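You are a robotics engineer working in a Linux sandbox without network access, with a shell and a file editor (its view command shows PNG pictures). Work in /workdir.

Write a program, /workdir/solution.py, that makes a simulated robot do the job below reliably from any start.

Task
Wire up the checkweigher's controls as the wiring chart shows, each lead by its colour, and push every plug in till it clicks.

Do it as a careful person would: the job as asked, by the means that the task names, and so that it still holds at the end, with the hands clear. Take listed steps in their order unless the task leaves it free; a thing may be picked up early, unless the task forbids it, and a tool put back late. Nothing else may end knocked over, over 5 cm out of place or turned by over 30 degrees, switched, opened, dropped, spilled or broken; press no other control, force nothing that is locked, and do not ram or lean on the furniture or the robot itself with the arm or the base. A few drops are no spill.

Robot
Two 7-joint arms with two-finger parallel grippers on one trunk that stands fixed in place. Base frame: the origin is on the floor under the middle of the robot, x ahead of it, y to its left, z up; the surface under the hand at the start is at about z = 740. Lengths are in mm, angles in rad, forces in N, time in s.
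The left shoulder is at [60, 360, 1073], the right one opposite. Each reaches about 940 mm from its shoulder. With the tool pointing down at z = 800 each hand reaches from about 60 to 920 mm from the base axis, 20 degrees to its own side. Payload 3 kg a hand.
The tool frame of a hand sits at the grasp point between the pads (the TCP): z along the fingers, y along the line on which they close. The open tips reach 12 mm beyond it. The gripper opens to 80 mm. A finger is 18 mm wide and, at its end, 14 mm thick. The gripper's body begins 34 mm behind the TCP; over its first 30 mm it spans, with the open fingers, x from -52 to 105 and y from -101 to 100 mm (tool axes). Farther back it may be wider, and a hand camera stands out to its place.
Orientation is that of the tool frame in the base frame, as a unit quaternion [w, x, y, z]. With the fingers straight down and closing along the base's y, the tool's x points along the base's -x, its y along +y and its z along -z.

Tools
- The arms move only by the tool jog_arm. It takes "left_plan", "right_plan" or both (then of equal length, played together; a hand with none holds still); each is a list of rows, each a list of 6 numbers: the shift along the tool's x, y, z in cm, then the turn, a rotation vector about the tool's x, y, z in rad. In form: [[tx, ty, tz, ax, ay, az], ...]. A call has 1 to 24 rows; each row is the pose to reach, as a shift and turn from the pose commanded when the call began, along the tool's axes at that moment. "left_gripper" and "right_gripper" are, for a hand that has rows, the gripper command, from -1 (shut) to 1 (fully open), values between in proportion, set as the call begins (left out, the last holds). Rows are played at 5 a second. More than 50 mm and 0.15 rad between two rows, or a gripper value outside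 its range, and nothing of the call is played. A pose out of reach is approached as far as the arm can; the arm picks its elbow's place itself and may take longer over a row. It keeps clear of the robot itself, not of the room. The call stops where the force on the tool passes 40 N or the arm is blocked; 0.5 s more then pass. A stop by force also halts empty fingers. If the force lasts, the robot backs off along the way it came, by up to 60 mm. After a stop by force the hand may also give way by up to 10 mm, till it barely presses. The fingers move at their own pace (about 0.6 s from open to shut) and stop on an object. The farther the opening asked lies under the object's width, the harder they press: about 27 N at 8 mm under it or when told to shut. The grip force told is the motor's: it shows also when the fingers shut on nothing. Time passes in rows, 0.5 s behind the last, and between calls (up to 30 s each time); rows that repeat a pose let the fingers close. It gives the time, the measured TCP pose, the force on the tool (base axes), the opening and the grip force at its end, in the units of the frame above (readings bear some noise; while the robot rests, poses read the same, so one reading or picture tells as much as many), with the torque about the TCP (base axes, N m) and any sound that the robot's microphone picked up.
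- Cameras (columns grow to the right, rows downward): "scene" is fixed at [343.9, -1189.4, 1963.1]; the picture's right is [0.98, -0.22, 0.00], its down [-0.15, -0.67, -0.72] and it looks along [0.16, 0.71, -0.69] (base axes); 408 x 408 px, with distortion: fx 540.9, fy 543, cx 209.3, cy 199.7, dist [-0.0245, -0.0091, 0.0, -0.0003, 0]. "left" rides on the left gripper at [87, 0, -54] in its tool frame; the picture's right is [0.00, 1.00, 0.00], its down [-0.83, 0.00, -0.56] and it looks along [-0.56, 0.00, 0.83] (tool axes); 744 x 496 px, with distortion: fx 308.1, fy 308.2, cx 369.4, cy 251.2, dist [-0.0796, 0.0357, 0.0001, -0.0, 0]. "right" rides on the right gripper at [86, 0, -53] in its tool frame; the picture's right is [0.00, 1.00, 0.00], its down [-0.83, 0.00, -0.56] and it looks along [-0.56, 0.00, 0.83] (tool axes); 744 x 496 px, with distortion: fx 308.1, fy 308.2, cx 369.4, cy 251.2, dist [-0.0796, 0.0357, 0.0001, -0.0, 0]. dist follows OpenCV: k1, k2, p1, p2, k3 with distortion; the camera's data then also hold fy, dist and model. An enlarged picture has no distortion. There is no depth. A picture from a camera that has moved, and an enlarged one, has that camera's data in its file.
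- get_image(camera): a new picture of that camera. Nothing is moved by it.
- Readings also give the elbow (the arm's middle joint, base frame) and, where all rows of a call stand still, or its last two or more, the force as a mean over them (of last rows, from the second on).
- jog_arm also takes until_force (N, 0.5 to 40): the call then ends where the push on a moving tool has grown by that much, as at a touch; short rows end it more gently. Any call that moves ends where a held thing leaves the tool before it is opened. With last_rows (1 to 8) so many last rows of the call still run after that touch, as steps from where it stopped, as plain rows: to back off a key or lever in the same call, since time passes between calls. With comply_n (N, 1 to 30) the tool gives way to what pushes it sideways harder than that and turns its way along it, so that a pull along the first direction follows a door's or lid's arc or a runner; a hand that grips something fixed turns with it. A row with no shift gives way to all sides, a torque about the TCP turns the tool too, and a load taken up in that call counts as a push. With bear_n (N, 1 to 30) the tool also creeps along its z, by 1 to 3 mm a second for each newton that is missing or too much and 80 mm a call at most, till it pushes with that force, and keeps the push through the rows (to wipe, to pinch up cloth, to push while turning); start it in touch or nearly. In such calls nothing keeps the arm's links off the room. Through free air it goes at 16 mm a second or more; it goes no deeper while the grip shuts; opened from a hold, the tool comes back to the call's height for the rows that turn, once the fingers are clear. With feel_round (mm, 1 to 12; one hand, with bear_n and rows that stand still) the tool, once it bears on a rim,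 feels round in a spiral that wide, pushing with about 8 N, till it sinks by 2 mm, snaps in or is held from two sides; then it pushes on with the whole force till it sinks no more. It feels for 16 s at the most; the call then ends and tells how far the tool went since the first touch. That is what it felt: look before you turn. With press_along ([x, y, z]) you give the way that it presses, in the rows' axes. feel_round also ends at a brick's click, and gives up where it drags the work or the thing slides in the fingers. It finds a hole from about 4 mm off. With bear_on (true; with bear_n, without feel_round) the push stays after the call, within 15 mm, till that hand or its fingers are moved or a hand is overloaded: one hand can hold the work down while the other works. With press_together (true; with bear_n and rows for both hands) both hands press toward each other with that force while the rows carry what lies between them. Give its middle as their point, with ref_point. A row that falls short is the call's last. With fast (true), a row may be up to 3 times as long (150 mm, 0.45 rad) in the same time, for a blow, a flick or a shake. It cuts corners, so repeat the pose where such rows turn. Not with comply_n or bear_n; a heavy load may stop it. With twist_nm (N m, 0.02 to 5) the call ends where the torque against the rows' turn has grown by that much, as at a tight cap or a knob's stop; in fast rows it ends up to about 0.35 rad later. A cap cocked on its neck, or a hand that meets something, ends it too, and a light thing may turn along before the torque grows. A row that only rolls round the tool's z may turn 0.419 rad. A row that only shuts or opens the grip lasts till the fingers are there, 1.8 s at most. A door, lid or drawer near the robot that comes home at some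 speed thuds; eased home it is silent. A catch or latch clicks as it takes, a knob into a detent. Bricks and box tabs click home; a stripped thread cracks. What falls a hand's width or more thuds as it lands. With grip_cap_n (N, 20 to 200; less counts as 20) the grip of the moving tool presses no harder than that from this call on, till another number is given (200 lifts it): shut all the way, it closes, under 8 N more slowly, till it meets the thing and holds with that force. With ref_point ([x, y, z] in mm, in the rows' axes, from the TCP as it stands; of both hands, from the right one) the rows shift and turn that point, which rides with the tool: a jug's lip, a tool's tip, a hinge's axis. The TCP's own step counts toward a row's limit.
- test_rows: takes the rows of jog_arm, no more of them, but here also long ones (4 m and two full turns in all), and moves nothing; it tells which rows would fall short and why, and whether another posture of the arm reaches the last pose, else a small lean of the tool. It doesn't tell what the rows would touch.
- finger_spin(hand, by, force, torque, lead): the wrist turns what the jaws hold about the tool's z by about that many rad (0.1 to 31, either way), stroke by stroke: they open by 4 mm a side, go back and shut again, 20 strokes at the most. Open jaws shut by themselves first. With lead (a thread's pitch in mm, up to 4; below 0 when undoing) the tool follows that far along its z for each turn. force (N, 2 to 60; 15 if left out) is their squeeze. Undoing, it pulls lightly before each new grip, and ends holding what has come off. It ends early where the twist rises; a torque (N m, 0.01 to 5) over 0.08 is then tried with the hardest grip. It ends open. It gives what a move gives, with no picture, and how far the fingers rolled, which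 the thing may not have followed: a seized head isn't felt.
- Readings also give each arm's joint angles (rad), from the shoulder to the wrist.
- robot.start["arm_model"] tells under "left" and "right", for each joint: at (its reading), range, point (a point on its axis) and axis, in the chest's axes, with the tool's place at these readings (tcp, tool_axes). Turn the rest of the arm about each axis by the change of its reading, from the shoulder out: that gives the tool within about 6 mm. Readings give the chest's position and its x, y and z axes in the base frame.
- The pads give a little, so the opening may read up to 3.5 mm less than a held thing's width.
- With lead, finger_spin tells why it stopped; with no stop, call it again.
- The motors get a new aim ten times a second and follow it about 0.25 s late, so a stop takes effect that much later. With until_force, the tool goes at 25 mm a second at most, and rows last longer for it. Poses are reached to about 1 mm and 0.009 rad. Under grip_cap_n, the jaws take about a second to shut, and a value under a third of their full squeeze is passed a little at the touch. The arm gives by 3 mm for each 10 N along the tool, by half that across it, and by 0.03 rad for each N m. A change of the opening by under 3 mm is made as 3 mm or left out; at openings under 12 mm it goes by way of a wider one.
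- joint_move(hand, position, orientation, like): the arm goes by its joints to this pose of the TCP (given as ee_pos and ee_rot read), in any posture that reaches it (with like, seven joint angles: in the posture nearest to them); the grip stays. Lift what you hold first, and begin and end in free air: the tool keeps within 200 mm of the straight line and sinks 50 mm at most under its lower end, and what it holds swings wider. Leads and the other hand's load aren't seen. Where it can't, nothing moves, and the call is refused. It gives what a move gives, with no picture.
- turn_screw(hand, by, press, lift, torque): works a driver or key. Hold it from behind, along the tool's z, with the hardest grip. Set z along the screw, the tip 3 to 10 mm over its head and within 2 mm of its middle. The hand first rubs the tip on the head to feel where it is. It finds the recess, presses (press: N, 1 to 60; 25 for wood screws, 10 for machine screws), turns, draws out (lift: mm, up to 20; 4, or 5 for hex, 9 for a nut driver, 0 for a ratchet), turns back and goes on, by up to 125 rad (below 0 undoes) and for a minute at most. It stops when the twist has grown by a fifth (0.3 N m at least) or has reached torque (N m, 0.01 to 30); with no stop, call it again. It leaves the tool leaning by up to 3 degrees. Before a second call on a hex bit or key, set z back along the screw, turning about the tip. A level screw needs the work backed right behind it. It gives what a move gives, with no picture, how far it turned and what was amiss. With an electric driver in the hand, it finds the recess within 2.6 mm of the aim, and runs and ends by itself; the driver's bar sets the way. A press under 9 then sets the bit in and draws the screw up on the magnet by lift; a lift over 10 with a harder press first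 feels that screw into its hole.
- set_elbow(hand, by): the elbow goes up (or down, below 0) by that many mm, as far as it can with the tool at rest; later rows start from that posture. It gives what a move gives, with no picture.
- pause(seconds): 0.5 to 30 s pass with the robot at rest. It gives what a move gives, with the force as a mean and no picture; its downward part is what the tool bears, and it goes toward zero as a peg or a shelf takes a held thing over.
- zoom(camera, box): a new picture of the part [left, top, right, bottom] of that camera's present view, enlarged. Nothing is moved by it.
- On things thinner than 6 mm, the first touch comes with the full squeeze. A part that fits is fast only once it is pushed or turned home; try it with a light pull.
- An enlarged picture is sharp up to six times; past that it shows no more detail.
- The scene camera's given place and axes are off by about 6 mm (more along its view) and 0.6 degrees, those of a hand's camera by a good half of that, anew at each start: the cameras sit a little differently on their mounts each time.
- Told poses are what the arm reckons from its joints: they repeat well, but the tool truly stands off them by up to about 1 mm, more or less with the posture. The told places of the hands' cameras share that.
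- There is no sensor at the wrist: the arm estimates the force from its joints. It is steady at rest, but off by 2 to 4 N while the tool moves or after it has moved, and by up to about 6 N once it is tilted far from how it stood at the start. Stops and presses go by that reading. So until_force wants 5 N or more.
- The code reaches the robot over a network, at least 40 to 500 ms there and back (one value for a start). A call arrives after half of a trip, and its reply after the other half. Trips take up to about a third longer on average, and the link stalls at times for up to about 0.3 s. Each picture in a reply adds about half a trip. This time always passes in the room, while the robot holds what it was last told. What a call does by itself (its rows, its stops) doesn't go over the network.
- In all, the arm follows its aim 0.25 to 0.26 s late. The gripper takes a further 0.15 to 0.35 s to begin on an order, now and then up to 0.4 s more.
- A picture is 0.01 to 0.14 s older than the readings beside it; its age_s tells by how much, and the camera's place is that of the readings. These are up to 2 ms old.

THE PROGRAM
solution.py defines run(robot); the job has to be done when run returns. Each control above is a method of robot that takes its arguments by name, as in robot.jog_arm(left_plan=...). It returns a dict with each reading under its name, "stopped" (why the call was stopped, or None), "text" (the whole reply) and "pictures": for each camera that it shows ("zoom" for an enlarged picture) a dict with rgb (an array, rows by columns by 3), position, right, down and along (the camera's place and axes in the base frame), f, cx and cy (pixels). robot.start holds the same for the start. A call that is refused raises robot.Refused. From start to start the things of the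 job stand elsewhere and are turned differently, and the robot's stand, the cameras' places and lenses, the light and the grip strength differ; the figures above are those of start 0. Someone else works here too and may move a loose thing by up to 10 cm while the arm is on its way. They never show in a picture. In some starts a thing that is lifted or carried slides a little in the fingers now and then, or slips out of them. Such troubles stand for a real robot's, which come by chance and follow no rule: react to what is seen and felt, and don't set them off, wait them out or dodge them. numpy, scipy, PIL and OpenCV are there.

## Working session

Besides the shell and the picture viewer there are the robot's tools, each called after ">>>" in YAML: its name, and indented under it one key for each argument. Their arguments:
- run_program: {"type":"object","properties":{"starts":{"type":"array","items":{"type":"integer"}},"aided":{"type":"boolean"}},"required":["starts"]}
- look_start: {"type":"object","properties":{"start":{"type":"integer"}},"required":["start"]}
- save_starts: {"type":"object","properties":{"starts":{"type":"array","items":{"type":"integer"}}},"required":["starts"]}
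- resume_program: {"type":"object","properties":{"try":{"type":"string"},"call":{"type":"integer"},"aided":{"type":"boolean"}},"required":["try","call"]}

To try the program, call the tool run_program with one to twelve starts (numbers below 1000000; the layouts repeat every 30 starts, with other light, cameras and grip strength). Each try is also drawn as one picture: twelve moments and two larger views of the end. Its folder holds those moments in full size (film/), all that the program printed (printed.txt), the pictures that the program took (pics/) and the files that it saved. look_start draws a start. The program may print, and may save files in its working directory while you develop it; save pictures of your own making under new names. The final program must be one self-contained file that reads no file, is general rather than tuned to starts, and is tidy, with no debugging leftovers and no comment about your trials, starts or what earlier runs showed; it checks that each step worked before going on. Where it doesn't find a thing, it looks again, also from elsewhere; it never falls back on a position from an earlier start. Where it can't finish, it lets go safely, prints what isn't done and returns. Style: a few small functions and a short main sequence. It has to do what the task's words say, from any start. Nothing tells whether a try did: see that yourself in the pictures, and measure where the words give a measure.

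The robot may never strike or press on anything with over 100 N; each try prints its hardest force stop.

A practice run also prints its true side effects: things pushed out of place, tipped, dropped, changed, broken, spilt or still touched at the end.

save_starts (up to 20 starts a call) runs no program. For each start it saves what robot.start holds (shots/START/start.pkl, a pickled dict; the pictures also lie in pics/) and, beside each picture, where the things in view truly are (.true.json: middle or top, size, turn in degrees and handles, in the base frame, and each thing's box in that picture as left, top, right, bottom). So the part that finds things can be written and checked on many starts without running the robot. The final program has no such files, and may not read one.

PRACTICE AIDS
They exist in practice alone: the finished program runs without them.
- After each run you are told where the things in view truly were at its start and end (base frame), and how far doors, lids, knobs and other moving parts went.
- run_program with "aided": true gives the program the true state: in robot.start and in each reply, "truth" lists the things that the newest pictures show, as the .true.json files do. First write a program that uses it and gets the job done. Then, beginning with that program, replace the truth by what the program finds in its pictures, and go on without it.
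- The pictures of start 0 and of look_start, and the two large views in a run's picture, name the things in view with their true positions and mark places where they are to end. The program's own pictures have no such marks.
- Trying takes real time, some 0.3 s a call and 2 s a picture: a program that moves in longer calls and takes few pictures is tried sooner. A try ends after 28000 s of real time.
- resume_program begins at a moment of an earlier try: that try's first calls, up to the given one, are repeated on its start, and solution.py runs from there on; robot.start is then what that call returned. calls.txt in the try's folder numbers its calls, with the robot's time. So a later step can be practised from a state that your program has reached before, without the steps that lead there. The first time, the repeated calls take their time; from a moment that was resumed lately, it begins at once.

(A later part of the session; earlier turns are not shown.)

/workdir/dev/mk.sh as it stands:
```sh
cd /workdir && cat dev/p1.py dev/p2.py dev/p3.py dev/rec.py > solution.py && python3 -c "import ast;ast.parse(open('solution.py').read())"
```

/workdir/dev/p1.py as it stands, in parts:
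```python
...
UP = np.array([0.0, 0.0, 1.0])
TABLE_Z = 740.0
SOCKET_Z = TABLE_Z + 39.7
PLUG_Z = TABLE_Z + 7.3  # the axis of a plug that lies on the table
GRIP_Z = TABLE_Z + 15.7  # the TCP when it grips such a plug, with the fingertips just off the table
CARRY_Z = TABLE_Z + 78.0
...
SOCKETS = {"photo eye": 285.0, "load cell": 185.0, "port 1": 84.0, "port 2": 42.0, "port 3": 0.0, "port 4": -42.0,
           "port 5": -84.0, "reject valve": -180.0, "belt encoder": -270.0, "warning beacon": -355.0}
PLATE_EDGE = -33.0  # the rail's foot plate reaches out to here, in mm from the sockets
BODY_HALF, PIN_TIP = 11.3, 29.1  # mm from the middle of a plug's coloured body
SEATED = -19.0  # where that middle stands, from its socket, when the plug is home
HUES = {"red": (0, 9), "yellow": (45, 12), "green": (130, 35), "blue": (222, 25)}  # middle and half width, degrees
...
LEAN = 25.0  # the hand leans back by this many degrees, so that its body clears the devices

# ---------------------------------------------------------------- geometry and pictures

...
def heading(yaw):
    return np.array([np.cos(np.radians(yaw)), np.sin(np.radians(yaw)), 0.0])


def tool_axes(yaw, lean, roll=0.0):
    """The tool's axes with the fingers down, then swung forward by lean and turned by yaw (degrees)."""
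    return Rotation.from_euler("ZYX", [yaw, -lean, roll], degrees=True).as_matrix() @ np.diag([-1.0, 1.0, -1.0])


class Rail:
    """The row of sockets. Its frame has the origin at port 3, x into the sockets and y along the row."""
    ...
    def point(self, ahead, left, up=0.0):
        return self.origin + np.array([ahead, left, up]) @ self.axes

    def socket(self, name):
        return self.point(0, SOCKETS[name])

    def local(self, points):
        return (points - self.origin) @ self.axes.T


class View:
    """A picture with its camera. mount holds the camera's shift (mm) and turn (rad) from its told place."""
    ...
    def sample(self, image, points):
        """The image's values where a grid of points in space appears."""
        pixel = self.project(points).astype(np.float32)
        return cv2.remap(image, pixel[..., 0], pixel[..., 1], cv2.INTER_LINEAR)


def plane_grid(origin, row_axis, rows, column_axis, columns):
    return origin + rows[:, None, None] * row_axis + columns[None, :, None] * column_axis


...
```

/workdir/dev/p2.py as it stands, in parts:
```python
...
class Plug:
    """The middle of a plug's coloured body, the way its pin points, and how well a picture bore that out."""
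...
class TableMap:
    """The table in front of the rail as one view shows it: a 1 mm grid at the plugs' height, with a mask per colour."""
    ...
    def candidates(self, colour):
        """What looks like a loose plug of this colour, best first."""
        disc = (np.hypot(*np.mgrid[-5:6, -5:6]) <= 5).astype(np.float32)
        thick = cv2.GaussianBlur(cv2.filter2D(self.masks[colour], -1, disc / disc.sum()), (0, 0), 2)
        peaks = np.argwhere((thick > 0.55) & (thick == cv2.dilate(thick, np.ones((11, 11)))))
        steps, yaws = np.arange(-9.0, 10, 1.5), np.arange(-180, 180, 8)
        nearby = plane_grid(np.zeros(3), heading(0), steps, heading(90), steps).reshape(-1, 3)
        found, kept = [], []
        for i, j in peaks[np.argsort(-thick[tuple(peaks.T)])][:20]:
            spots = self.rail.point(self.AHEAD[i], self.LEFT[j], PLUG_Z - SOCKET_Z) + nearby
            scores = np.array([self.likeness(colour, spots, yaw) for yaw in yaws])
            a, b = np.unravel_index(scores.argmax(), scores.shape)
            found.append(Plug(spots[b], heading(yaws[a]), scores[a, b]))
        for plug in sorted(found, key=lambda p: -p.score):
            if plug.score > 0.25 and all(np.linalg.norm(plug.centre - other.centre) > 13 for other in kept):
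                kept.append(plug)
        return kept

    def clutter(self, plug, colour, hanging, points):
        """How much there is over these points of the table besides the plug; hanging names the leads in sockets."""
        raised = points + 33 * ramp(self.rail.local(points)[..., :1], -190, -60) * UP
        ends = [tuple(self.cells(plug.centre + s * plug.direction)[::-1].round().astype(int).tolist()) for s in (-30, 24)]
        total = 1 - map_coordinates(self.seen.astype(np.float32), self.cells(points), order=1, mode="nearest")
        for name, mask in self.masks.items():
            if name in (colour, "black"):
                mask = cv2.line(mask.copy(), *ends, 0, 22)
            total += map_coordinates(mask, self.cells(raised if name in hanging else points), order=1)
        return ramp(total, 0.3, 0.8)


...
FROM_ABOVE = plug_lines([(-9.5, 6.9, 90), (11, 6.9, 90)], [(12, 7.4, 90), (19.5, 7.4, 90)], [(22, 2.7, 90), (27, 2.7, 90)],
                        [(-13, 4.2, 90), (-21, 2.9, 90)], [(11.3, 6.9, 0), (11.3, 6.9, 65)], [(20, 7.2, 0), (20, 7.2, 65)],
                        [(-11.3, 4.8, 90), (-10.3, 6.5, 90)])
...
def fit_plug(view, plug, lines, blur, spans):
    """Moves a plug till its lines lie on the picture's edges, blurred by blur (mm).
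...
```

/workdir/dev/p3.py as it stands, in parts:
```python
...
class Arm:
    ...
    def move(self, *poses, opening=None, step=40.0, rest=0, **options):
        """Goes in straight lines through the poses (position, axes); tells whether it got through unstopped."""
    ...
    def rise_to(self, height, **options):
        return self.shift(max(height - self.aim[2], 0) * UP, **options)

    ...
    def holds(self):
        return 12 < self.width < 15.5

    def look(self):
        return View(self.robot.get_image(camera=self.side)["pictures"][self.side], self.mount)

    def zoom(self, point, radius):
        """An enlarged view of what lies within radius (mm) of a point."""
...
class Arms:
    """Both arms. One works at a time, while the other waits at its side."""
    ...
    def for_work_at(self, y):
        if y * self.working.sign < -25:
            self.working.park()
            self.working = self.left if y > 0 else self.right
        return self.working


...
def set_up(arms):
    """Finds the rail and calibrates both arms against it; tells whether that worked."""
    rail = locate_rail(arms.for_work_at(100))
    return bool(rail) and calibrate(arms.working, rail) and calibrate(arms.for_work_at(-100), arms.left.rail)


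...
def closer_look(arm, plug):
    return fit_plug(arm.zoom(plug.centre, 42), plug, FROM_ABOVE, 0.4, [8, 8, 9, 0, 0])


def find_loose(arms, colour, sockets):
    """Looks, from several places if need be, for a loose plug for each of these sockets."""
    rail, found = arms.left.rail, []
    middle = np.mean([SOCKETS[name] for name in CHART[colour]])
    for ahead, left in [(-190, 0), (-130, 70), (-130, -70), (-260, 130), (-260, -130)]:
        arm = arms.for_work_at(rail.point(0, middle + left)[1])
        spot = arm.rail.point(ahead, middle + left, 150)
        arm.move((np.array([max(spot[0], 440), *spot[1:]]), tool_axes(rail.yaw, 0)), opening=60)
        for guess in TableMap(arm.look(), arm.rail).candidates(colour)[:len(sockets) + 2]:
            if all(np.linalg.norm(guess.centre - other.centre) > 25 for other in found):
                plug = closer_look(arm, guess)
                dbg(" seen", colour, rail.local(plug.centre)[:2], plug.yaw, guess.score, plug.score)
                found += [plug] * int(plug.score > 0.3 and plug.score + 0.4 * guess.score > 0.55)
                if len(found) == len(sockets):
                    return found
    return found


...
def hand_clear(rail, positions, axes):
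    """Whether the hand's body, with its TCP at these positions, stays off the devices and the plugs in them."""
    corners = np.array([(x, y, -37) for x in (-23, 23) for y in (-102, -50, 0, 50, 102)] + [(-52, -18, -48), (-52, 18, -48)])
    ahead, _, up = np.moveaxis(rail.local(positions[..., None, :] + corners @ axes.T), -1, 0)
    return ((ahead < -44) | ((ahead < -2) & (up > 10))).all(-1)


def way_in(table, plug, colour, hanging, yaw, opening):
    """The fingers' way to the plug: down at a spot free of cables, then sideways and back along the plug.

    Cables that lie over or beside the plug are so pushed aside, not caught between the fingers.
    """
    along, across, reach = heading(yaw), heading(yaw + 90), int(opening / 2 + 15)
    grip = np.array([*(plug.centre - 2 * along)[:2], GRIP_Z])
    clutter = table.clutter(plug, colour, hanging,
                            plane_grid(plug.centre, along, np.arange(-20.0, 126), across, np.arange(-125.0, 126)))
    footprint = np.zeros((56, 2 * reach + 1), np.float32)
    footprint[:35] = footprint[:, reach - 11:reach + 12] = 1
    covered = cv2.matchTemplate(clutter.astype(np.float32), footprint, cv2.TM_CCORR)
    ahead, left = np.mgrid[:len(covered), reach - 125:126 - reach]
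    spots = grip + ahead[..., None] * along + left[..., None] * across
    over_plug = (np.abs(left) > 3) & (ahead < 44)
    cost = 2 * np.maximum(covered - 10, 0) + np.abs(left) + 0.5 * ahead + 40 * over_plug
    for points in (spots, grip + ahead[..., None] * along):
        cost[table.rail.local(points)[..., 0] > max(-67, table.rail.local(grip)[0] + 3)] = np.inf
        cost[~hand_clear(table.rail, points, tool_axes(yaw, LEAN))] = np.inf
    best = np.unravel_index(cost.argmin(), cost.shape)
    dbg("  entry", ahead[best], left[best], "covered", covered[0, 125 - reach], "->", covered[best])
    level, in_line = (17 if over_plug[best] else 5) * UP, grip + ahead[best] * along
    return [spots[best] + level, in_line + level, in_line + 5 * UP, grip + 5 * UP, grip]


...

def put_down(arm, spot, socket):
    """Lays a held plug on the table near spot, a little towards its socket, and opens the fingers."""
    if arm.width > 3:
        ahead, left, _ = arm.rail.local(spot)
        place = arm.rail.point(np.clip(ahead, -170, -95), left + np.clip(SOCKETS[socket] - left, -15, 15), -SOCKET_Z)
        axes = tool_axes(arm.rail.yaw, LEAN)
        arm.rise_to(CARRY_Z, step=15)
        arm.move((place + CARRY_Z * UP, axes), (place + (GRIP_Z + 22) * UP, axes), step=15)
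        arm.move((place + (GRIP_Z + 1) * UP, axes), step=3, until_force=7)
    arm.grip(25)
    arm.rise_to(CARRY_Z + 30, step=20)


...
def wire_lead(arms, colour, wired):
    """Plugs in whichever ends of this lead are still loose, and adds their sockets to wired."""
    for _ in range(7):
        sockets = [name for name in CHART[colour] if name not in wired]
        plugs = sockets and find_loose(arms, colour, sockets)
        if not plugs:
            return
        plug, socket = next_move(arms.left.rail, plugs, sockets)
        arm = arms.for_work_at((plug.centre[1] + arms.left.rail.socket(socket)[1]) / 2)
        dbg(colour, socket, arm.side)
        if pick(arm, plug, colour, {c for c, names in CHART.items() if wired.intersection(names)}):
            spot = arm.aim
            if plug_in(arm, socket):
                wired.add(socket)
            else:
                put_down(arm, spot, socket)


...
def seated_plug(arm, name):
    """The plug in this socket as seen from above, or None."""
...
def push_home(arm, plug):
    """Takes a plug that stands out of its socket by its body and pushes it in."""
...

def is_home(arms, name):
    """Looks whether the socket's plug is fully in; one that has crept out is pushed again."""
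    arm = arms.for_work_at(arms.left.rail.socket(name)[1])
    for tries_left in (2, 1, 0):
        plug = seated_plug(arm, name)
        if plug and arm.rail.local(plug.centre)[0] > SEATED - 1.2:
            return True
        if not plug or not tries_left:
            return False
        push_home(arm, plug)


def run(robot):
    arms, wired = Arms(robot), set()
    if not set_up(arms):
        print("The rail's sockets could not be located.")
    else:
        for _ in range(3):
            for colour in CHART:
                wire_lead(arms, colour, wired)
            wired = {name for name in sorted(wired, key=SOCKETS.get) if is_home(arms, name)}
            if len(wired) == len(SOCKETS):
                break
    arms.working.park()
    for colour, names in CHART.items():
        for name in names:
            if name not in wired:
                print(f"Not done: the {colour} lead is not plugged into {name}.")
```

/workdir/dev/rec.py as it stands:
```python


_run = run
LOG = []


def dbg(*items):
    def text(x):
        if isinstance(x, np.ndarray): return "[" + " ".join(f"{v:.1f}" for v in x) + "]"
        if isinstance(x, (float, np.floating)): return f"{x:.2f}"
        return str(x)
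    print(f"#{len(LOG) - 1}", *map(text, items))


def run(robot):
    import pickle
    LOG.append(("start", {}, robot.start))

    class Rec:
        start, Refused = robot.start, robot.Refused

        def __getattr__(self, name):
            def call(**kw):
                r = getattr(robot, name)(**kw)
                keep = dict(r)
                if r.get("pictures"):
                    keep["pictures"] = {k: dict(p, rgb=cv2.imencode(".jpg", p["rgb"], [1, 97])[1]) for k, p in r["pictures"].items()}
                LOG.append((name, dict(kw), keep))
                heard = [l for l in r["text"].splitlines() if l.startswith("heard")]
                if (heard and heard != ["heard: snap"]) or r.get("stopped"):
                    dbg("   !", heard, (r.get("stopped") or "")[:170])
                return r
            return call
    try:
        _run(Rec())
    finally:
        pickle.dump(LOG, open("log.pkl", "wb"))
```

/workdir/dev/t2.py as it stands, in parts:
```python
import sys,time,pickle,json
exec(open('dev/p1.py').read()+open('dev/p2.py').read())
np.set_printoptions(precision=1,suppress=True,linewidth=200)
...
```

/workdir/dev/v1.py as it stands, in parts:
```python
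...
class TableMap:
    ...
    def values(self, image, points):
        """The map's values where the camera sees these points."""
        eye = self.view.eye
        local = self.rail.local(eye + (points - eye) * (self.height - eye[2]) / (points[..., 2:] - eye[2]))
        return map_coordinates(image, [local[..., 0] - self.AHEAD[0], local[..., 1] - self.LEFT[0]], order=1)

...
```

```bash
cd /workdir; sed -n 1,165p runs/010_start6/printed.txt | cut -c1-200; grep -n '!' runs/010_start*/printed.txt | cut -c1-200
```

```text
#12 cal left [659.7 80.8 779.7] 0.03 [-0.661, -1.332, 8.672, 0.002, 0.002, 0.001] 19 0.10
#22 cal right [659.1 81.4 779.7] 0.06 [0.228, -3.122, 4.943, 0.001, -0.003, 0.003] 20 0.07
#25  seen blue [-116.6 -55.6] 10.68 1.00 0.52
#26  seen blue [-134.7 25.6] 12.13 0.98 0.48
#26 blue reject valve right
#29   close [-116.6 -56.1] 10.50 1.00 0.51
#29   entry 0 0 covered 6.53 -> 6.53
#33   grasp [-0.4 -0.2 0.2] 13.60 [0.1 1.9 3.2]
#37   held [0.6 0.2 -0.2] 0.38 0.57 13.60
#39   before [-3.6 0.7 0.7] [0.0 0.7 1.6]
#40   push [9.4 -0.2 -0.2] [-20.8 -4.2 5.3] 13.60 heard: snap
#46  seen blue [-130.3 29.0] 29.33 0.92 0.48
#48 blue port 4 left
#51   close [-130.6 28.2] 29.00 0.99 0.51
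#51   entry 0 0 covered 0.00 -> 0.00
#55   grasp [0.5 -0.3 0.1] 13.60 [0.7 2.6 1.9]
#59   held [-0.1 0.5 0.2] 0.43 0.59 13.60
#61   before [-3.3 -0.7 0.7] [-1.3 1.3 2.0]
#62   push [9.5 -0.3 -0.1] [-19.3 6.2 6.5] 13.60 heard: snap
#68  seen green [-89.2 153.0] 2.22 0.90 0.48
#69  seen green [-85.0 69.4] 2.13 0.82 0.47
#69 green port 1 left
#72   close [-85.6 69.3] 2.68 0.89 0.51
#72   entry 0 0 covered -0.00 -> -0.00
#76   grasp [0.1 -0.6 -0.1] 13.80 [0.9 0.9 2.9]
#80   held [-0.1 1.2 -0.3] 0.50 0.52 13.80
#82   before [-3.6 0.0 -0.6] [-0.4 1.8 1.4]
#83   push [9.2 0.4 -0.8] [-23.7 5.6 9.3] 13.80 heard: snap
#89  seen green [-87.0 156.0] -0.08 0.82 0.49
#89 green load cell left
#92   close [-87.2 156.4] 0.17 0.84 0.53
#92   entry 0 0 covered -0.00 -> -0.00
#96   grasp [0.3 -0.2 -0.3] 13.60 [0.4 1.6 3.2]
#100   held [-0.6 0.7 0.1] 0.03 0.57 13.60
#102   before [-3.6 -0.4 -0.2] [0.9 2.2 2.6]
#103   push [9.0 -0.2 -0.6] [-21.9 2.9 5.3] 13.40 heard: snap
#109  seen yellow [-108.3 313.5] -26.78 0.98 0.69
#110  seen yellow [-146.2 238.5] -26.81 0.98 0.63
#110 yellow photo eye left
#113   close [-108.8 313.8] -27.18 1.00 0.57
#113   entry 0 0 covered 1.16 -> 1.16
#117   grasp [0.2 -0.7 0.2] 13.60 [0.3 1.7 2.8]
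#121   held [0.2 0.2 -0.3] 0.02 0.60 13.60
#123   before [-2.9 0.0 0.4] [0.3 1.6 1.6]
#124   push [9.1 -0.4 -0.2] [-21.7 0.9 5.5] 13.60 heard: snap
#130  seen yellow [-130.5 209.0] -32.02 0.92 0.59
#130 yellow port 2 left
#133   close [-130.0 209.0] -32.35 0.93 0.53
#133   entry 0 3 covered 50.17 -> 17.94
#137   grasp [0.3 0.0 -0.1] 13.40 [0.4 0.7 2.8]
#141   held [-1.3 0.5 -0.4] 0.31 0.59 13.40
#143   before [-3.7 0.1 -0.4] [0.3 2.2 1.7]
#144   push [7.7 -0.0 -0.4] [-25.1 3.9 6.8] 13.40 heard: snap
#152  seen red [-92.9 -98.7] 9.34 0.97 0.45
#153  seen red [-85.4 -31.9] 26.50 0.34 0.40
#156  seen red [-84.9 -31.8] 25.97 0.45 0.42
#158 red port 3 left
#161   close [-85.0 -32.6] 25.94 0.47 0.47
#161   entry 1 21 covered 154.27 -> 9.17
#163    ! [] stopped in row 12 (left hand): the force on the tool changed by as much as was asked; the commanded pose now lies on the row's line, as far along as the tool got
#163   grasp [2.0 -0.1 12.1] 23.20 [-0.2 2.5 2.3]
#170  seen red [-92.2 -99.1] 13.47 0.99 0.47
#171  seen red [-84.8 -44.2] 20.41 0.33 0.40
#174  seen red [-85.2 -44.7] 20.04 0.27 0.38
#177  seen red [-85.1 -44.8] 19.49 0.97 0.44
#179 red port 3 left
#182   close [-85.0 -45.2] 19.59 0.26 0.44
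#182   entry 0 28 covered 242.20 -> 7.71
#186   grasp [-0.5 -0.2 -0.3] 13.40 [0.2 1.1 2.5]
#190   held [-0.3 0.4 0.1] -0.71 0.52 13.40
#192   before [-3.5 0.0 -0.9] [0.6 1.3 2.1]
#193   push [9.5 -0.4 0.1] [-20.2 5.9 5.9] 13.40 heard: snap
#201  seen red [-60.2 -104.6] 19.62 0.98 0.45
#201 red belt encoder right
#204   close [-60.3 -105.3] 20.11 0.99 0.51
#204   entry 0 0 covered -0.00 -> -0.00
#208   grasp [0.6 -0.7 -0.3] 13.40 [2.2 0.3 2.2]
#212   held [-1.0 0.9 0.4] 0.05 0.51 13.40
#214   before [-3.8 0.1 0.1] [0.9 1.2 0.7]
#215   push [8.5 0.2 0.0] [-23.0 -1.9 6.4] 13.40 heard: snap
#221  seen black [-143.9 -254.9] 5.96 0.74 0.47
#222  seen black [-151.2 -172.4] 6.91 0.43 0.41
#222 black port 5 right
#225   close [-151.5 -172.9] 6.79 0.52 0.41
#225   entry 18 0 covered 206.59 -> 9.16
#229   grasp [-0.1 -0.6 -0.5] 13.80 [1.1 0.8 6.2]
#233   held [-0.6 0.6 0.2] 1.34 0.48 13.80
#235   before [-3.4 0.1 0.0] [-0.6 -0.5 1.3]
#236   push [8.8 -0.2 0.4] [-21.5 -5.8 5.4] 13.80 heard: snap
#242  seen black [-133.2 -260.6] -42.19 0.89 0.50
#242 black warning beacon right
#245   close [-133.5 -261.1] -42.50 0.90 0.55
#245   entry 0 0 covered 0.00 -> 0.00
#249   grasp [0.6 -0.7 -0.4] 13.80 [-2.2 -0.3 0.8]
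#253   held [1.1 1.1 0.1] 0.50 0.42 13.80
#255   before [-3.0 0.3 -0.3] [-0.9 0.8 1.1]
#256   push [10.7 0.4 -0.3] [-17.4 1.1 3.7] 13.80 heard: snap
#261  check warning beacon [-1.5 0.1 0.0] -1.15 0.35
#270  check warning beacon [-1.8 -0.2 0.0] -0.92 0.37
#279  check warning beacon [-1.2 -0.3 0.0] -0.99 0.37
#281  check belt encoder [-1.1 1.0 0.0] -1.63 0.41
#283  check reject valve [-0.8 0.4 0.0] 0.34 0.38
#285  check port 5 [-1.6 0.0 0.0] -0.61 0.31
#294  check port 5 [-1.3 0.2 0.0] -0.50 0.28
#303  check port 5 [-1.4 0.1 0.0] -0.55 0.29
#307  check port 4 [-2.4 -0.9 0.0] 1.58 0.38
#316  check port 4 [-1.5 -0.1 0.0] -0.08 0.40
#325  check port 4 [-1.5 -0.1 0.0] 0.07 0.41
#327  check port 3 [-1.3 -0.0 0.0] 1.27 0.39
#336  check port 3 [-1.4 0.2 0.0] 0.76 0.40
#345  check port 3 [-1.3 0.0 0.0] -0.20 0.40
#347  check port 2 [-1.5 -0.2 0.0] 0.40 0.44
#356  check port 2 [-1.3 -0.1 0.0] 0.33 0.45
#365  check port 2 [-1.4 0.0 0.0] 0.49 0.45
#367  check port 1 [-1.3 -0.0 0.0] 0.57 0.38
#376  check port 1 [-0.9 0.3 0.0] 0.40 0.38
#378  check load cell [-1.5 -0.2 0.0] -0.04 0.42
#387  check load cell [-1.7 0.0 0.0] -0.01 0.43
#396  check load cell [-1.8 -0.1 0.0] 0.12 0.42
#398  check photo eye [-1.0 -0.3 0.0] -0.77 0.44
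#407  seen blue [-12.9 -42.4] 5.96 0.40 0.21
#426  seen green [-12.6 63.6] -0.06 0.29 0.21
#435  seen yellow [-28.7 30.8] -9.77 0.33 0.22
#438  seen yellow [-12.8 12.2] -7.48 0.40 0.21
#441  seen yellow [-12.5 35.5] -1.62 0.42 0.25
#473  check belt encoder [-1.3 0.9 0.0] -1.77 0.42
#482  check belt encoder [-1.1 0.3 0.0] -0.39 0.44
#484  check reject valve [-0.5 0.1 0.0] 0.46 0.37
#488  check port 1 [-1.5 0.0 0.0] 0.41 0.35
#497  check port 1 [-1.8 0.2 0.0] 0.45 0.37
#506  check port 1 [-1.6 0.2 0.0] 0.53 0.36
#508  check photo eye [-1.4 -0.1 0.0] -0.66 0.41
#517  check photo eye [-1.5 -0.4 0.0] -0.83 0.40
#526  check photo eye [-1.2 -0.3 0.0] -0.70 0.42
#535  seen blue [-12.8 -43.4] 3.24 0.41 0.21
#554  seen green [-12.2 64.0] -0.13 0.29 0.21
#563  seen yellow [-28.5 31.0] -9.85 0.35 0.22
#566  seen yellow [-12.7 12.1] -7.66 0.41 0.22
#569  seen yellow [-12.0 35.4] -1.84 0.44 0.24
#594  seen black [-161.4 -188.9] -113.72 0.29 0.20
#602  check belt encoder [-1.2 0.5 0.0] -0.53 0.44
#604  check reject valve [-0.6 0.2 0.0] 0.58 0.36
#608  check photo eye [-1.3 -0.2 0.0] -0.69 0.42
#617  check photo eye [-1.4 0.0 0.0] -0.71 0.41
#626  check photo eye [-1.4 -0.0 0.0] -1.07 0.41
Not done: the blue lead is not plugged into port 4.
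Not done: the green lead is not plugged into port 1.
Not done: the green lead is not plugged into load cell.
Not done: the yellow lead is not plugged into port 2.
Not done: the yellow lead is not plugged into photo eye.
Not done: the red lead is not plugged into port 3.
Not done: the black lead is not plugged into port 5.
Not done: the black lead is not plugged into warning beacon.
runs/010_start6/printed.txt:60:#163    ! [] stopped in row 12 (left hand): the force on the tool changed by as much as was asked; the commanded pose now lies on the row's line, as far along as the too
```

```bash
cd /workdir; cat > dev/lg.py <<'E'
import pickle,sys,glob,re,numpy as np,cv2
def folder(n):
    a,_,b=str(n).partition(':')
    return glob.glob(f'/workdir/runs/{int(a):03d}_start{b or "*"}')[0]
def load(n):
    l=pickle.load(open(folder(n)+'/log.pkl','rb'))
    for _,_,r in l:
        for p in (r.get('pictures') or {}).values():
            if p['rgb'].ndim<3: p['rgb']=cv2.imdecode(p['rgb'],1)
    return l
def cal(n):
    out={}
    for t in open(folder(n)+'/printed.txt'):
        m=re.match(r'#\d+ cal (\w+) \[(\S+) (\S+) \S+\] (\S+) (\[.*\])',t)
        if m: out[m[1]]=((float(m[2]),float(m[3]),float(m[4])),np.array(eval(m[5])))
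    return out
if __name__=='__main__':
    l=load(sys.argv[1])
    for i in range(int(sys.argv[2]),int(sys.argv[3])+1):
        n,kw,r=l[i]
        s='left' if 'left_plan' in kw else 'right'
        if n=='jog_arm':
            print(i,r['time'],len(kw[s+'_plan']),{k:v for k,v in kw.items() if 'plan' not in k},r[s+'_ee_pos'],r[s+'_wrist_force'],r[s+'_width'],(r['stopped'] or '')[:90],[t for t in r['text'].splitlines() if t.startswith('heard')],
              [(t['centre'],t['yaw'],t['tilt']) for t in r.get('truth',[]) if len(sys.argv)>4 and t['name']==sys.argv[4]+' plug'])
        else: print(i,n,kw)
E
cat > dev/pics.py <<'E'
# python3 dev/pics.py RUN:START i j k ... : pictures of these calls, upright
import sys; sys.path.insert(0,'dev')
from lg import *
l=load(sys.argv[1]); ims=[]
for i in map(int,sys.argv[2:]):
    im=list(l[i][2]['pictures'].values())[0]['rgb'][::-1,::-1]
    im=cv2.resize(im,None,fx=440/im.shape[0],fy=440/im.shape[0],interpolation=cv2.INTER_AREA); cv2.putText(im,str(i),(5,20),0,.7,(255,0,255),2); ims.append(im)
rows=[[]]
for im in ims:
    if sum(x.shape[1] for x in rows[-1])+im.shape[1]>1800: rows.append([])
    rows[-1].append(im)
rows=[np.hstack(r) for r in rows]; W=max(r.shape[1] for r in rows)
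cv2.imwrite('v/a.png',np.vstack([np.pad(r,((0,0),(0,W-r.shape[1]),(0,0))) for r in rows])[...,::-1])
E
cat > dev/ent.py <<'E'
# python3 dev/ent.py RUN:START ... : every close look with an offset entry
import sys; sys.path.insert(0,'dev')
from lg import *
exec(open('dev/p1.py').read()+open('dev/p2.py').read())
ims=[]
for n in sys.argv[1:]:
    l=load(n); C=cal(n); txt=open(folder(n)+'/printed.txt').read()
    for m in re.finditer(r'#\d+ (\w+) [\w ]+ (left|right)\n#(\d+)   close \[(\S+) (\S+)\] (\S+).*\n#\d+   entry (\S+) (\S+) covered (\S+)',txt):
        if float(m[9])<20: continue
        rail=Rail(*C[m[2]][0]); i=int(m[3])-1; v=View(l[i][2]['pictures'][m[2]],C[m[2]][1])
        c=rail.point(float(m[4]),float(m[5]),PLUG_Z-SOCKET_Z); a,b=heading(float(m[6])),heading(float(m[6])+90)
        S=1.7; g=plane_grid(c,-a,np.arange(-125,50,1/S),-b,np.arange(-100,100,1/S)); im=v.sample(v.rgb,g).copy()
        px=lambda s,t:(int((100-t)*S),int((125-s)*S)); ds,dt=float(m[7]),float(m[8])
        cv2.rectangle(im,px(ds-20,dt-26),px(ds+15,dt+26),(255,0,255),1); cv2.rectangle(im,px(ds+15,dt-11),px(ds+36,dt+11),(255,0,255),1)
        cv2.putText(im,f'{n} #{i} {m[9]}',(5,20),0,.6,(255,255,255),2); ims.append(im)
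while len(ims)%5: ims.append(ims[0]*0)
cv2.imwrite('v/a.png',np.vstack([np.hstack(ims[i:i+5]) for i in range(0,len(ims),5)])[...,::-1])
E
python3 dev/ent.py 10:0 10:6; python3 dev/lg.py 10:0 217 231 black;  python3 dev/lg.py 10:6 161 168 red; python3 dev/lg.py 10:6 306 316 blue
```

```text
217 zoom {'camera': 'right', 'box': [303, 123, 432, 252]}
218 381.5 7 {'right_gripper': np.float64(-0.42500000000000004)} [669.6, -191.1, 781.5] [-2.3, 1.3, 1.3] 22.6  [] [([646.0, -237.0, 747.0], -67.0, 90), ([745.0, -325.0, 779.0], -90.0, 92)]
219 387.3 24 {'until_force': 8} [648.2, -235.8, 762.2] [3.9, 4.4, 2.7] 22.4  [] [([647.0, -239.0, 747.0], -67.0, 90), ([745.0, -325.0, 779.0], -90.0, 92)]
220 388.6 2 {'until_force': 8} [642.3, -238.5, 762.8] [6.0, 4.5, 2.6] 22.4  [] [([647.0, -239.0, 747.0], -67.0, 90), ([745.0, -325.0, 779.0], -90.0, 92)]
221 390.2 3 {'until_force': 8} [642.7, -239.2, 758.4] [6.3, 4.8, 3.6] 22.4  [] [([648.0, -239.0, 747.0], -67.0, 90), ([745.0, -325.0, 779.0], -90.0, 92)]
222 392.3 2 {'right_gripper': -1.0} [642.3, -239.0, 758.1] [7.5, 3.8, 3.1] 13.5  [] [([648.0, -236.0, 747.0], -67.0, 90), ([745.0, -325.0, 779.0], -90.0, 91)]
223 396.3 15 {} [669.5, -191.0, 780.1] [-2.7, 1.6, -0.5] 13.5  [] [([675.0, -188.0, 769.0], -67.0, 90), ([745.0, -325.0, 779.0], -90.0, 91)]
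224 397.8 3 {} [669.8, -191.9, 818.1] [-1.3, 2.5, -1.1] 13.5  [] [([675.0, -189.0, 807.0], -67.0, 89), ([745.0, -325.0, 779.0], -90.0, 91)]
225 400.4 8 {} [704.0, -54.5, 818.3] [-1.5, 0.9, 0.5] 13.5  [] [([710.0, -54.0, 807.0], -90.0, 90), ([745.0, -325.0, 779.0], -90.0, 91)]
226 zoom {'camera': 'right', 'box': [306, 298, 433, 425]}
227 403.4 5 {} [723.8, -54.9, 790.8] [-2.3, 1.3, 1.3] 13.5  [] [([730.0, -55.0, 780.0], -90.0, 90), ([745.0, -325.0, 780.0], -90.0, 91)]
228 404.5 1 {} [725.4, -55.5, 791.4] [-2.3, 1.0, 0.2] 13.5  [] [([732.0, -55.0, 781.0], -90.0, 90), ([745.0, -325.0, 780.0], -90.0, 91)]
229 407.0 8 {} [739.4, -54.2, 790.6] [-19.1, 1.3, 2.2] 13.3  ['heard: snap'] [([745.0, -54.0, 780.0], -90.0, 91), ([745.0, -325.0, 780.0], -90.0, 91)]
230 408.4 2 {} [739.5, -54.3, 790.6] [-3.9, 4.6, -0.8] 13.3  [] [([745.0, -54.0, 780.0], -90.0, 91), ([745.0, -325.0, 780.0], -90.0, 91)]
231 410.0 2 {'right_gripper': -0.375} [740.3, -55.4, 791.7] [-2.2, 2.4, 1.5] 25.3  [] [([745.0, -54.0, 780.0], -90.0, 91), ([745.0, -325.0, 780.0], -90.0, 91)]
161 zoom {'camera': 'left', 'box': [299, 110, 439, 251]}
162 268.5 7 {'left_gripper': np.float64(-0.42500000000000004)} [565.1, 66.4, 780.3] [0.0, 1.9, 2.5] 23.4  [] [([579.0, 50.0, 747.0], -64.0, 90), ([572.0, -18.0, 747.0], -81.0, 90)]
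163 271.8 12 {'until_force': 8} [574.9, 47.2, 767.8] [-0.2, 2.5, 2.3] 23.2 stopped in row 12 (left hand): the force on the tool changed by as much as was asked; the  [] [([581.0, 43.0, 747.0], -61.0, 90), ([572.0, -19.0, 747.0], -79.0, 90)]
164 273.8 2 {'left_gripper': np.float64(-0.42500000000000004)} [575.3, 46.7, 767.5] [-0.4, 2.9, 4.2] 23.4  [] [([581.0, 42.0, 747.0], -61.0, 90), ([572.0, -19.0, 747.0], -79.0, 90)]
165 275.8 5 {} [575.3, 46.3, 847.4] [1.0, 1.9, 0.0] 23.4  [] [([580.0, 37.0, 747.0], -70.0, 90), ([572.0, -19.0, 747.0], -77.0, 90)]
166 277.0 2 {} [574.9, 47.0, 889.3] [-0.3, 1.8, 0.5] 23.4  [] [([580.0, 37.0, 747.0], -70.0, 90), ([572.0, -19.0, 747.0], -77.0, 90)]
167 280.3 12 {} [480.5, 479.7, 1019.1] [0.6, 0.9, -0.5] 23.4  [] [([580.0, 37.0, 747.0], -70.0, 90), ([572.0, -19.0, 747.0], -77.0, 90)]
168 284.1 11 {'right_gripper': 0.5} [469.1, -54.9, 929.0] [-1.5, 0.9, 3.3] 59.5  [] [([580.0, 37.0, 747.0], -70.0, 90), ([572.0, -19.0, 747.0], -77.0, 90)]
306 518.9 13 {'left_gripper': 0.5} [630.0, 38.0, 884.4] [0.2, 1.1, -0.7] 60.5  [] [([644.0, 38.0, 780.0], -88.0, 91), ([645.0, -100.0, 780.0], -90.0, 90)]
307 zoom {'camera': 'left', 'box': [307, 173, 433, 300]}
308 522.8 6 {'left_gripper': -0.375} [635.0, 37.0, 809.4] [1.0, 1.9, 3.4] 25.4  [] [([644.0, 38.0, 780.0], -88.0, 91), ([645.0, -100.0, 780.0], -90.0, 90)]
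309 524.8 6 {'until_force': 8} [635.5, 37.3, 787.9] [0.0, 3.2, 2.5] 25.4  [] [([644.0, 38.0, 780.0], -88.0, 91), ([645.0, -100.0, 780.0], -90.0, 90)]
310 526.4 2 {'left_gripper': -1.0} [635.4, 37.6, 787.9] [0.1, 4.5, 2.7] 13.4  [] [([644.0, 38.0, 780.0], -90.0, 91), ([645.0, -100.0, 780.0], -90.0, 90)]
311 528.3 5 {} [636.7, 37.7, 788.3] [-23.6, 10.6, 8.3] 13.4  [] [([645.0, 38.0, 780.0], -90.0, 91), ([645.0, -100.0, 780.0], -90.0, 90)]
312 529.6 2 {} [636.7, 37.9, 788.1] [-3.8, 4.9, 3.4] 13.4  [] [([645.0, 38.0, 780.0], -90.0, 91), ([645.0, -100.0, 780.0], -90.0, 90)]
313 531.7 2 {'left_gripper': -0.375} [636.7, 37.9, 788.1] [-0.2, 2.1, 2.6] 25.4  [] [([645.0, 38.0, 780.0], -90.0, 91), ([645.0, -100.0, 780.0], -90.0, 90)]
314 533.3 3 {} [629.8, 37.5, 842.6] [0.4, 0.7, 2.7] 25.4  [] [([645.0, 38.0, 780.0], -90.0, 91), ([645.0, -100.0, 780.0], -90.0, 90)]
315 535.0 4 {'left_gripper': 0.5} [629.5, 37.8, 884.1] [-0.2, 1.1, 0.9] 60.5  [] [([645.0, 38.0, 780.0], -90.0, 91), ([645.0, -100.0, 780.0], -90.0, 90)]
316 zoom {'camera': 'left', 'box': [307, 174, 434, 300]}
```

View /workdir/v/a.png

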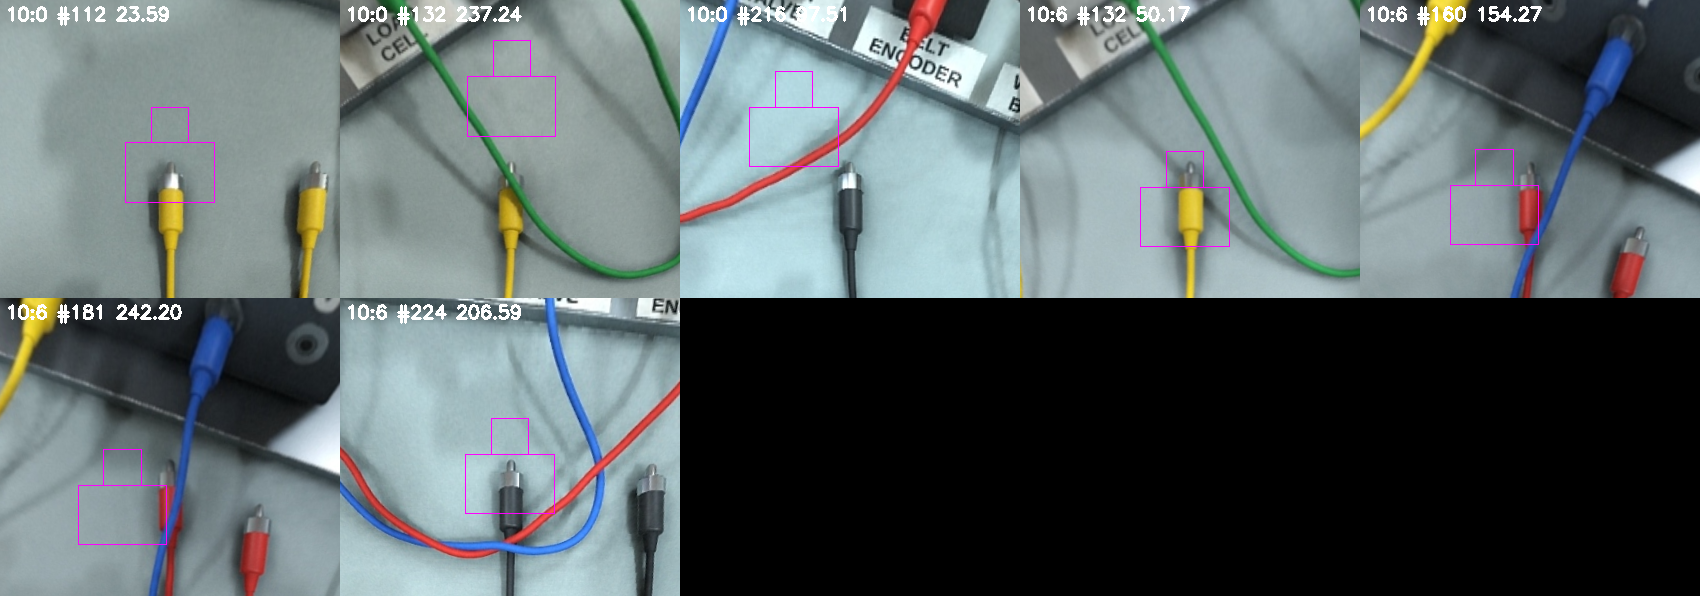

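```bash
cd /workdir; python3 - <<'E'
p='dev/p1.py'; s=open(p).read()
s=s.replace("SEATED = -19.0","SEATED = -20.3")
open(p,'w').write(s)
p='dev/p2.py'; s=open(p).read()
s=s.replace("for s in (-30, 24)]","for s in (-70, 24)]")
s=s.replace("        peaks = np.argwhere((thick > 0.55)","        thick[self.AHEAD > PLATE_EDGE] = 0\n        peaks = np.argwhere((thick > 0.55)")
open(p,'w').write(s)
p='dev/p3.py'; s=open(p).read()
a=s.index("def way_in("); b=s.index("def put_down(")
s=s[:a]+'''def way_in(table, plug, colour, hanging, yaw, opening, tried):
    """The fingers' way to the plug: down at a spot free of cables, sideways into line with it, then along it.

    Cables that lie over or beside the plug are so pushed aside, not caught between the fingers.
    """
    along, across, reach = heading(yaw), heading(yaw + 90), int(opening / 2 + 15)
    grip = np.array([*(plug.centre - 2 * along)[:2], GRIP_Z])
    clutter = table.clutter(plug, colour, hanging,
                            plane_grid(plug.centre, along, np.arange(-70.0, 106), across, np.arange(-125.0, 126)))
    covered = cv2.matchTemplate(clutter.astype(np.float32), np.ones((36, 2 * reach + 1), np.float32), cv2.TM_CCORR)
    ahead, left = np.mgrid[-50:91, reach - 125:126 - reach]
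    in_line = grip + ahead[..., None] * along
    spots, over_plug = in_line + left[..., None] * across, (np.abs(left) > 3) & (np.abs(ahead) < 40)
    # A cable pushed away from the rail soon comes taut, so spots ahead of the plug cost more than those behind it.
    cost = 2 * np.maximum(covered - 25, 0) + np.abs(left) + np.maximum(1.1 * ahead, -0.7 * ahead) + 40 * over_plug
    cost += sum(70 * (np.linalg.norm((spots - spot)[..., :2], axis=-1) < 15) for spot in tried)
    for points in (spots, in_line):
        cost[table.rail.local(points)[..., 0] > max(-60, table.rail.local(grip)[0] + 3)] = np.inf
        cost[~hand_clear(table.rail, points, tool_axes(yaw, LEAN))] = np.inf
    best = np.unravel_index(cost.argmin(), cost.shape)
    dbg("  entry", ahead[best], left[best], "covered", covered[50, 125 - reach], "->", covered[best])
    low = (2 if ahead[best] > 0 else 5) * UP
    level = 18 * UP if over_plug[best] else low
    return [spots[best] + level, in_line[best] + level, in_line[best] + low, grip + low, grip]


def pick(arm, plug, colour, hanging, tried):
    """Takes the plug by its body and lifts it; tells whether it is in the fingers. Notes failed ways in tried."""
    yaw = np.clip(plug.yaw, -60, 60)
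    arm.move((plug.centre + 15 * heading(yaw) + 130 * UP, tool_axes(yaw, 0)), opening=60)
    table = TableMap(arm.look(), arm.rail)
    guess = next((p for p in table.candidates(colour) if np.linalg.norm(p.centre - plug.centre) < 14), plug)
    plug = closer_look(arm, guess)
    dbg("  close", arm.rail.local(plug.centre)[:2], plug.yaw, guess.score, plug.score)
    yaws = [plug.yaw - np.sign(plug.yaw) * less for less in (0, 10, 20, 30, 40)]
    yaws = [y for y in yaws if abs(y) < 80 and hand_clear(arm.rail, plug.centre + (GRIP_Z - PLUG_Z) * UP, tool_axes(y, LEAN))]
    if plug.score < 0.28 or not yaws:
        return False
    axes, opening = tool_axes(yaws[0], LEAN), 23 + 0.55 * abs(yaws[0] - plug.yaw)
    way = way_in(table, plug, colour, hanging, yaws[0], opening, tried)
    arm.move(*[(np.array([*way[0][:2], z]), axes) for z in (TABLE_Z + 100, TABLE_Z + 40)], opening=opening, step=25)
    if arm.move(*[(point, axes) for point in way[:-1]], step=4, until_force=7):
        arm.move((way[-1], axes), step=2, until_force=7)
    if np.linalg.norm((arm.position - way[-1])[:2]) < 5 and arm.position[2] < GRIP_Z + 11:
        arm.grip(0)
    dbg("  grasp", arm.position - way[-1], arm.width, arm.force)
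    if not arm.holds():
        tried.append(way[0])
        arm.grip(opening)
        arm.rise_to(CARRY_Z + 30, step=20)
        return False
    # Out the same way but further back, which draws the plug's nose from under any cable before it is lifted.
    low, back = arm.aim[2] + 4, -22 * heading(yaws[0])
    arm.move(*[(np.array([*point[:2], z]), axes) for point, z in
               [(way[-1], low), (way[1] + back, low), (way[0] + back, low), (way[0] + back, low + 16)]], step=8)
    arm.rise_to(CARRY_Z, step=15)
    return True


'''+s[b:]
s=s.replace('''    return fit_plug(arm.zoom(plug.centre, 42), plug, FROM_ABOVE, 0.4, [8, 8, 9, 0, 0])
''','''    """Fits the plug's outline, either way round, to an enlarged picture."""
    view = arm.zoom(plug.centre, 42)
    return max((fit_plug(view, Plug(plug.centre, way * plug.direction), FROM_ABOVE, 0.4, [8, 8, 9, 0, 0]) for way in (1, -1)),
               key=lambda fitted: fitted.score)
''')
s=s.replace("found += [plug] * int(plug.score > 0.3 and plug.score + 0.4 * guess.score > 0.55)","found += [plug] if plug.score > 0.33 else []")
s=s.replace('''    for _ in range(7):
        sockets''','''    tried = []
    for _ in range(8):
        sockets''')
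s=s.replace("if wired.intersection(names)}):","if wired.intersection(names)}, tried):")
a=s.index("def is_home("); b=s.index("def run(")
s=s[:a]+'''def is_home(arms, name):
    """Looks whether the socket's plug is fully in; one that has crept out is pushed again."""
    arm = arms.for_work_at(arms.left.rail.socket(name)[1])
    for allowed in (0.7, 1.3, 1.8):
        plug = seated_plug(arm, name)
        if not plug:
            return False
        if arm.rail.local(plug.centre)[0] > SEATED - allowed:
            return True
        push_home(arm, plug)
    return False


'''+s[b:]
open(p,'w').write(s)
p='dev/ent.py'; s=open(p).read()
s=s.replace("; cv2.rectangle(im,px(ds+15,dt-11),px(ds+36,dt+11),(255,0,255),1)","").replace("np.arange(-125,50,1/S)","np.arange(-125,75,1/S)")
open(p,'w').write(s)
E
cat > dev/probe.py <<'E'

def run(robot):
    arms = Arms(robot); set_up(arms)
    for name in sorted(SOCKETS, key=SOCKETS.get):
        seated_plug(arms.for_work_at(arms.left.rail.socket(name)[1]), name)
    arm = arms.working
    for p in ([700., 0, 950], [900., -50, 950], [700., 0, 950]):
        ok = arm.move((np.array(p), tool_axes(0, 0))); print(ok, arm.position, arm.aim, LOG[-1][2]["text"][-700:])
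E
cat dev/p1.py dev/p2.py dev/p3.py dev/probe.py dev/rec.py > solution.py
```

```text
(no output)
```

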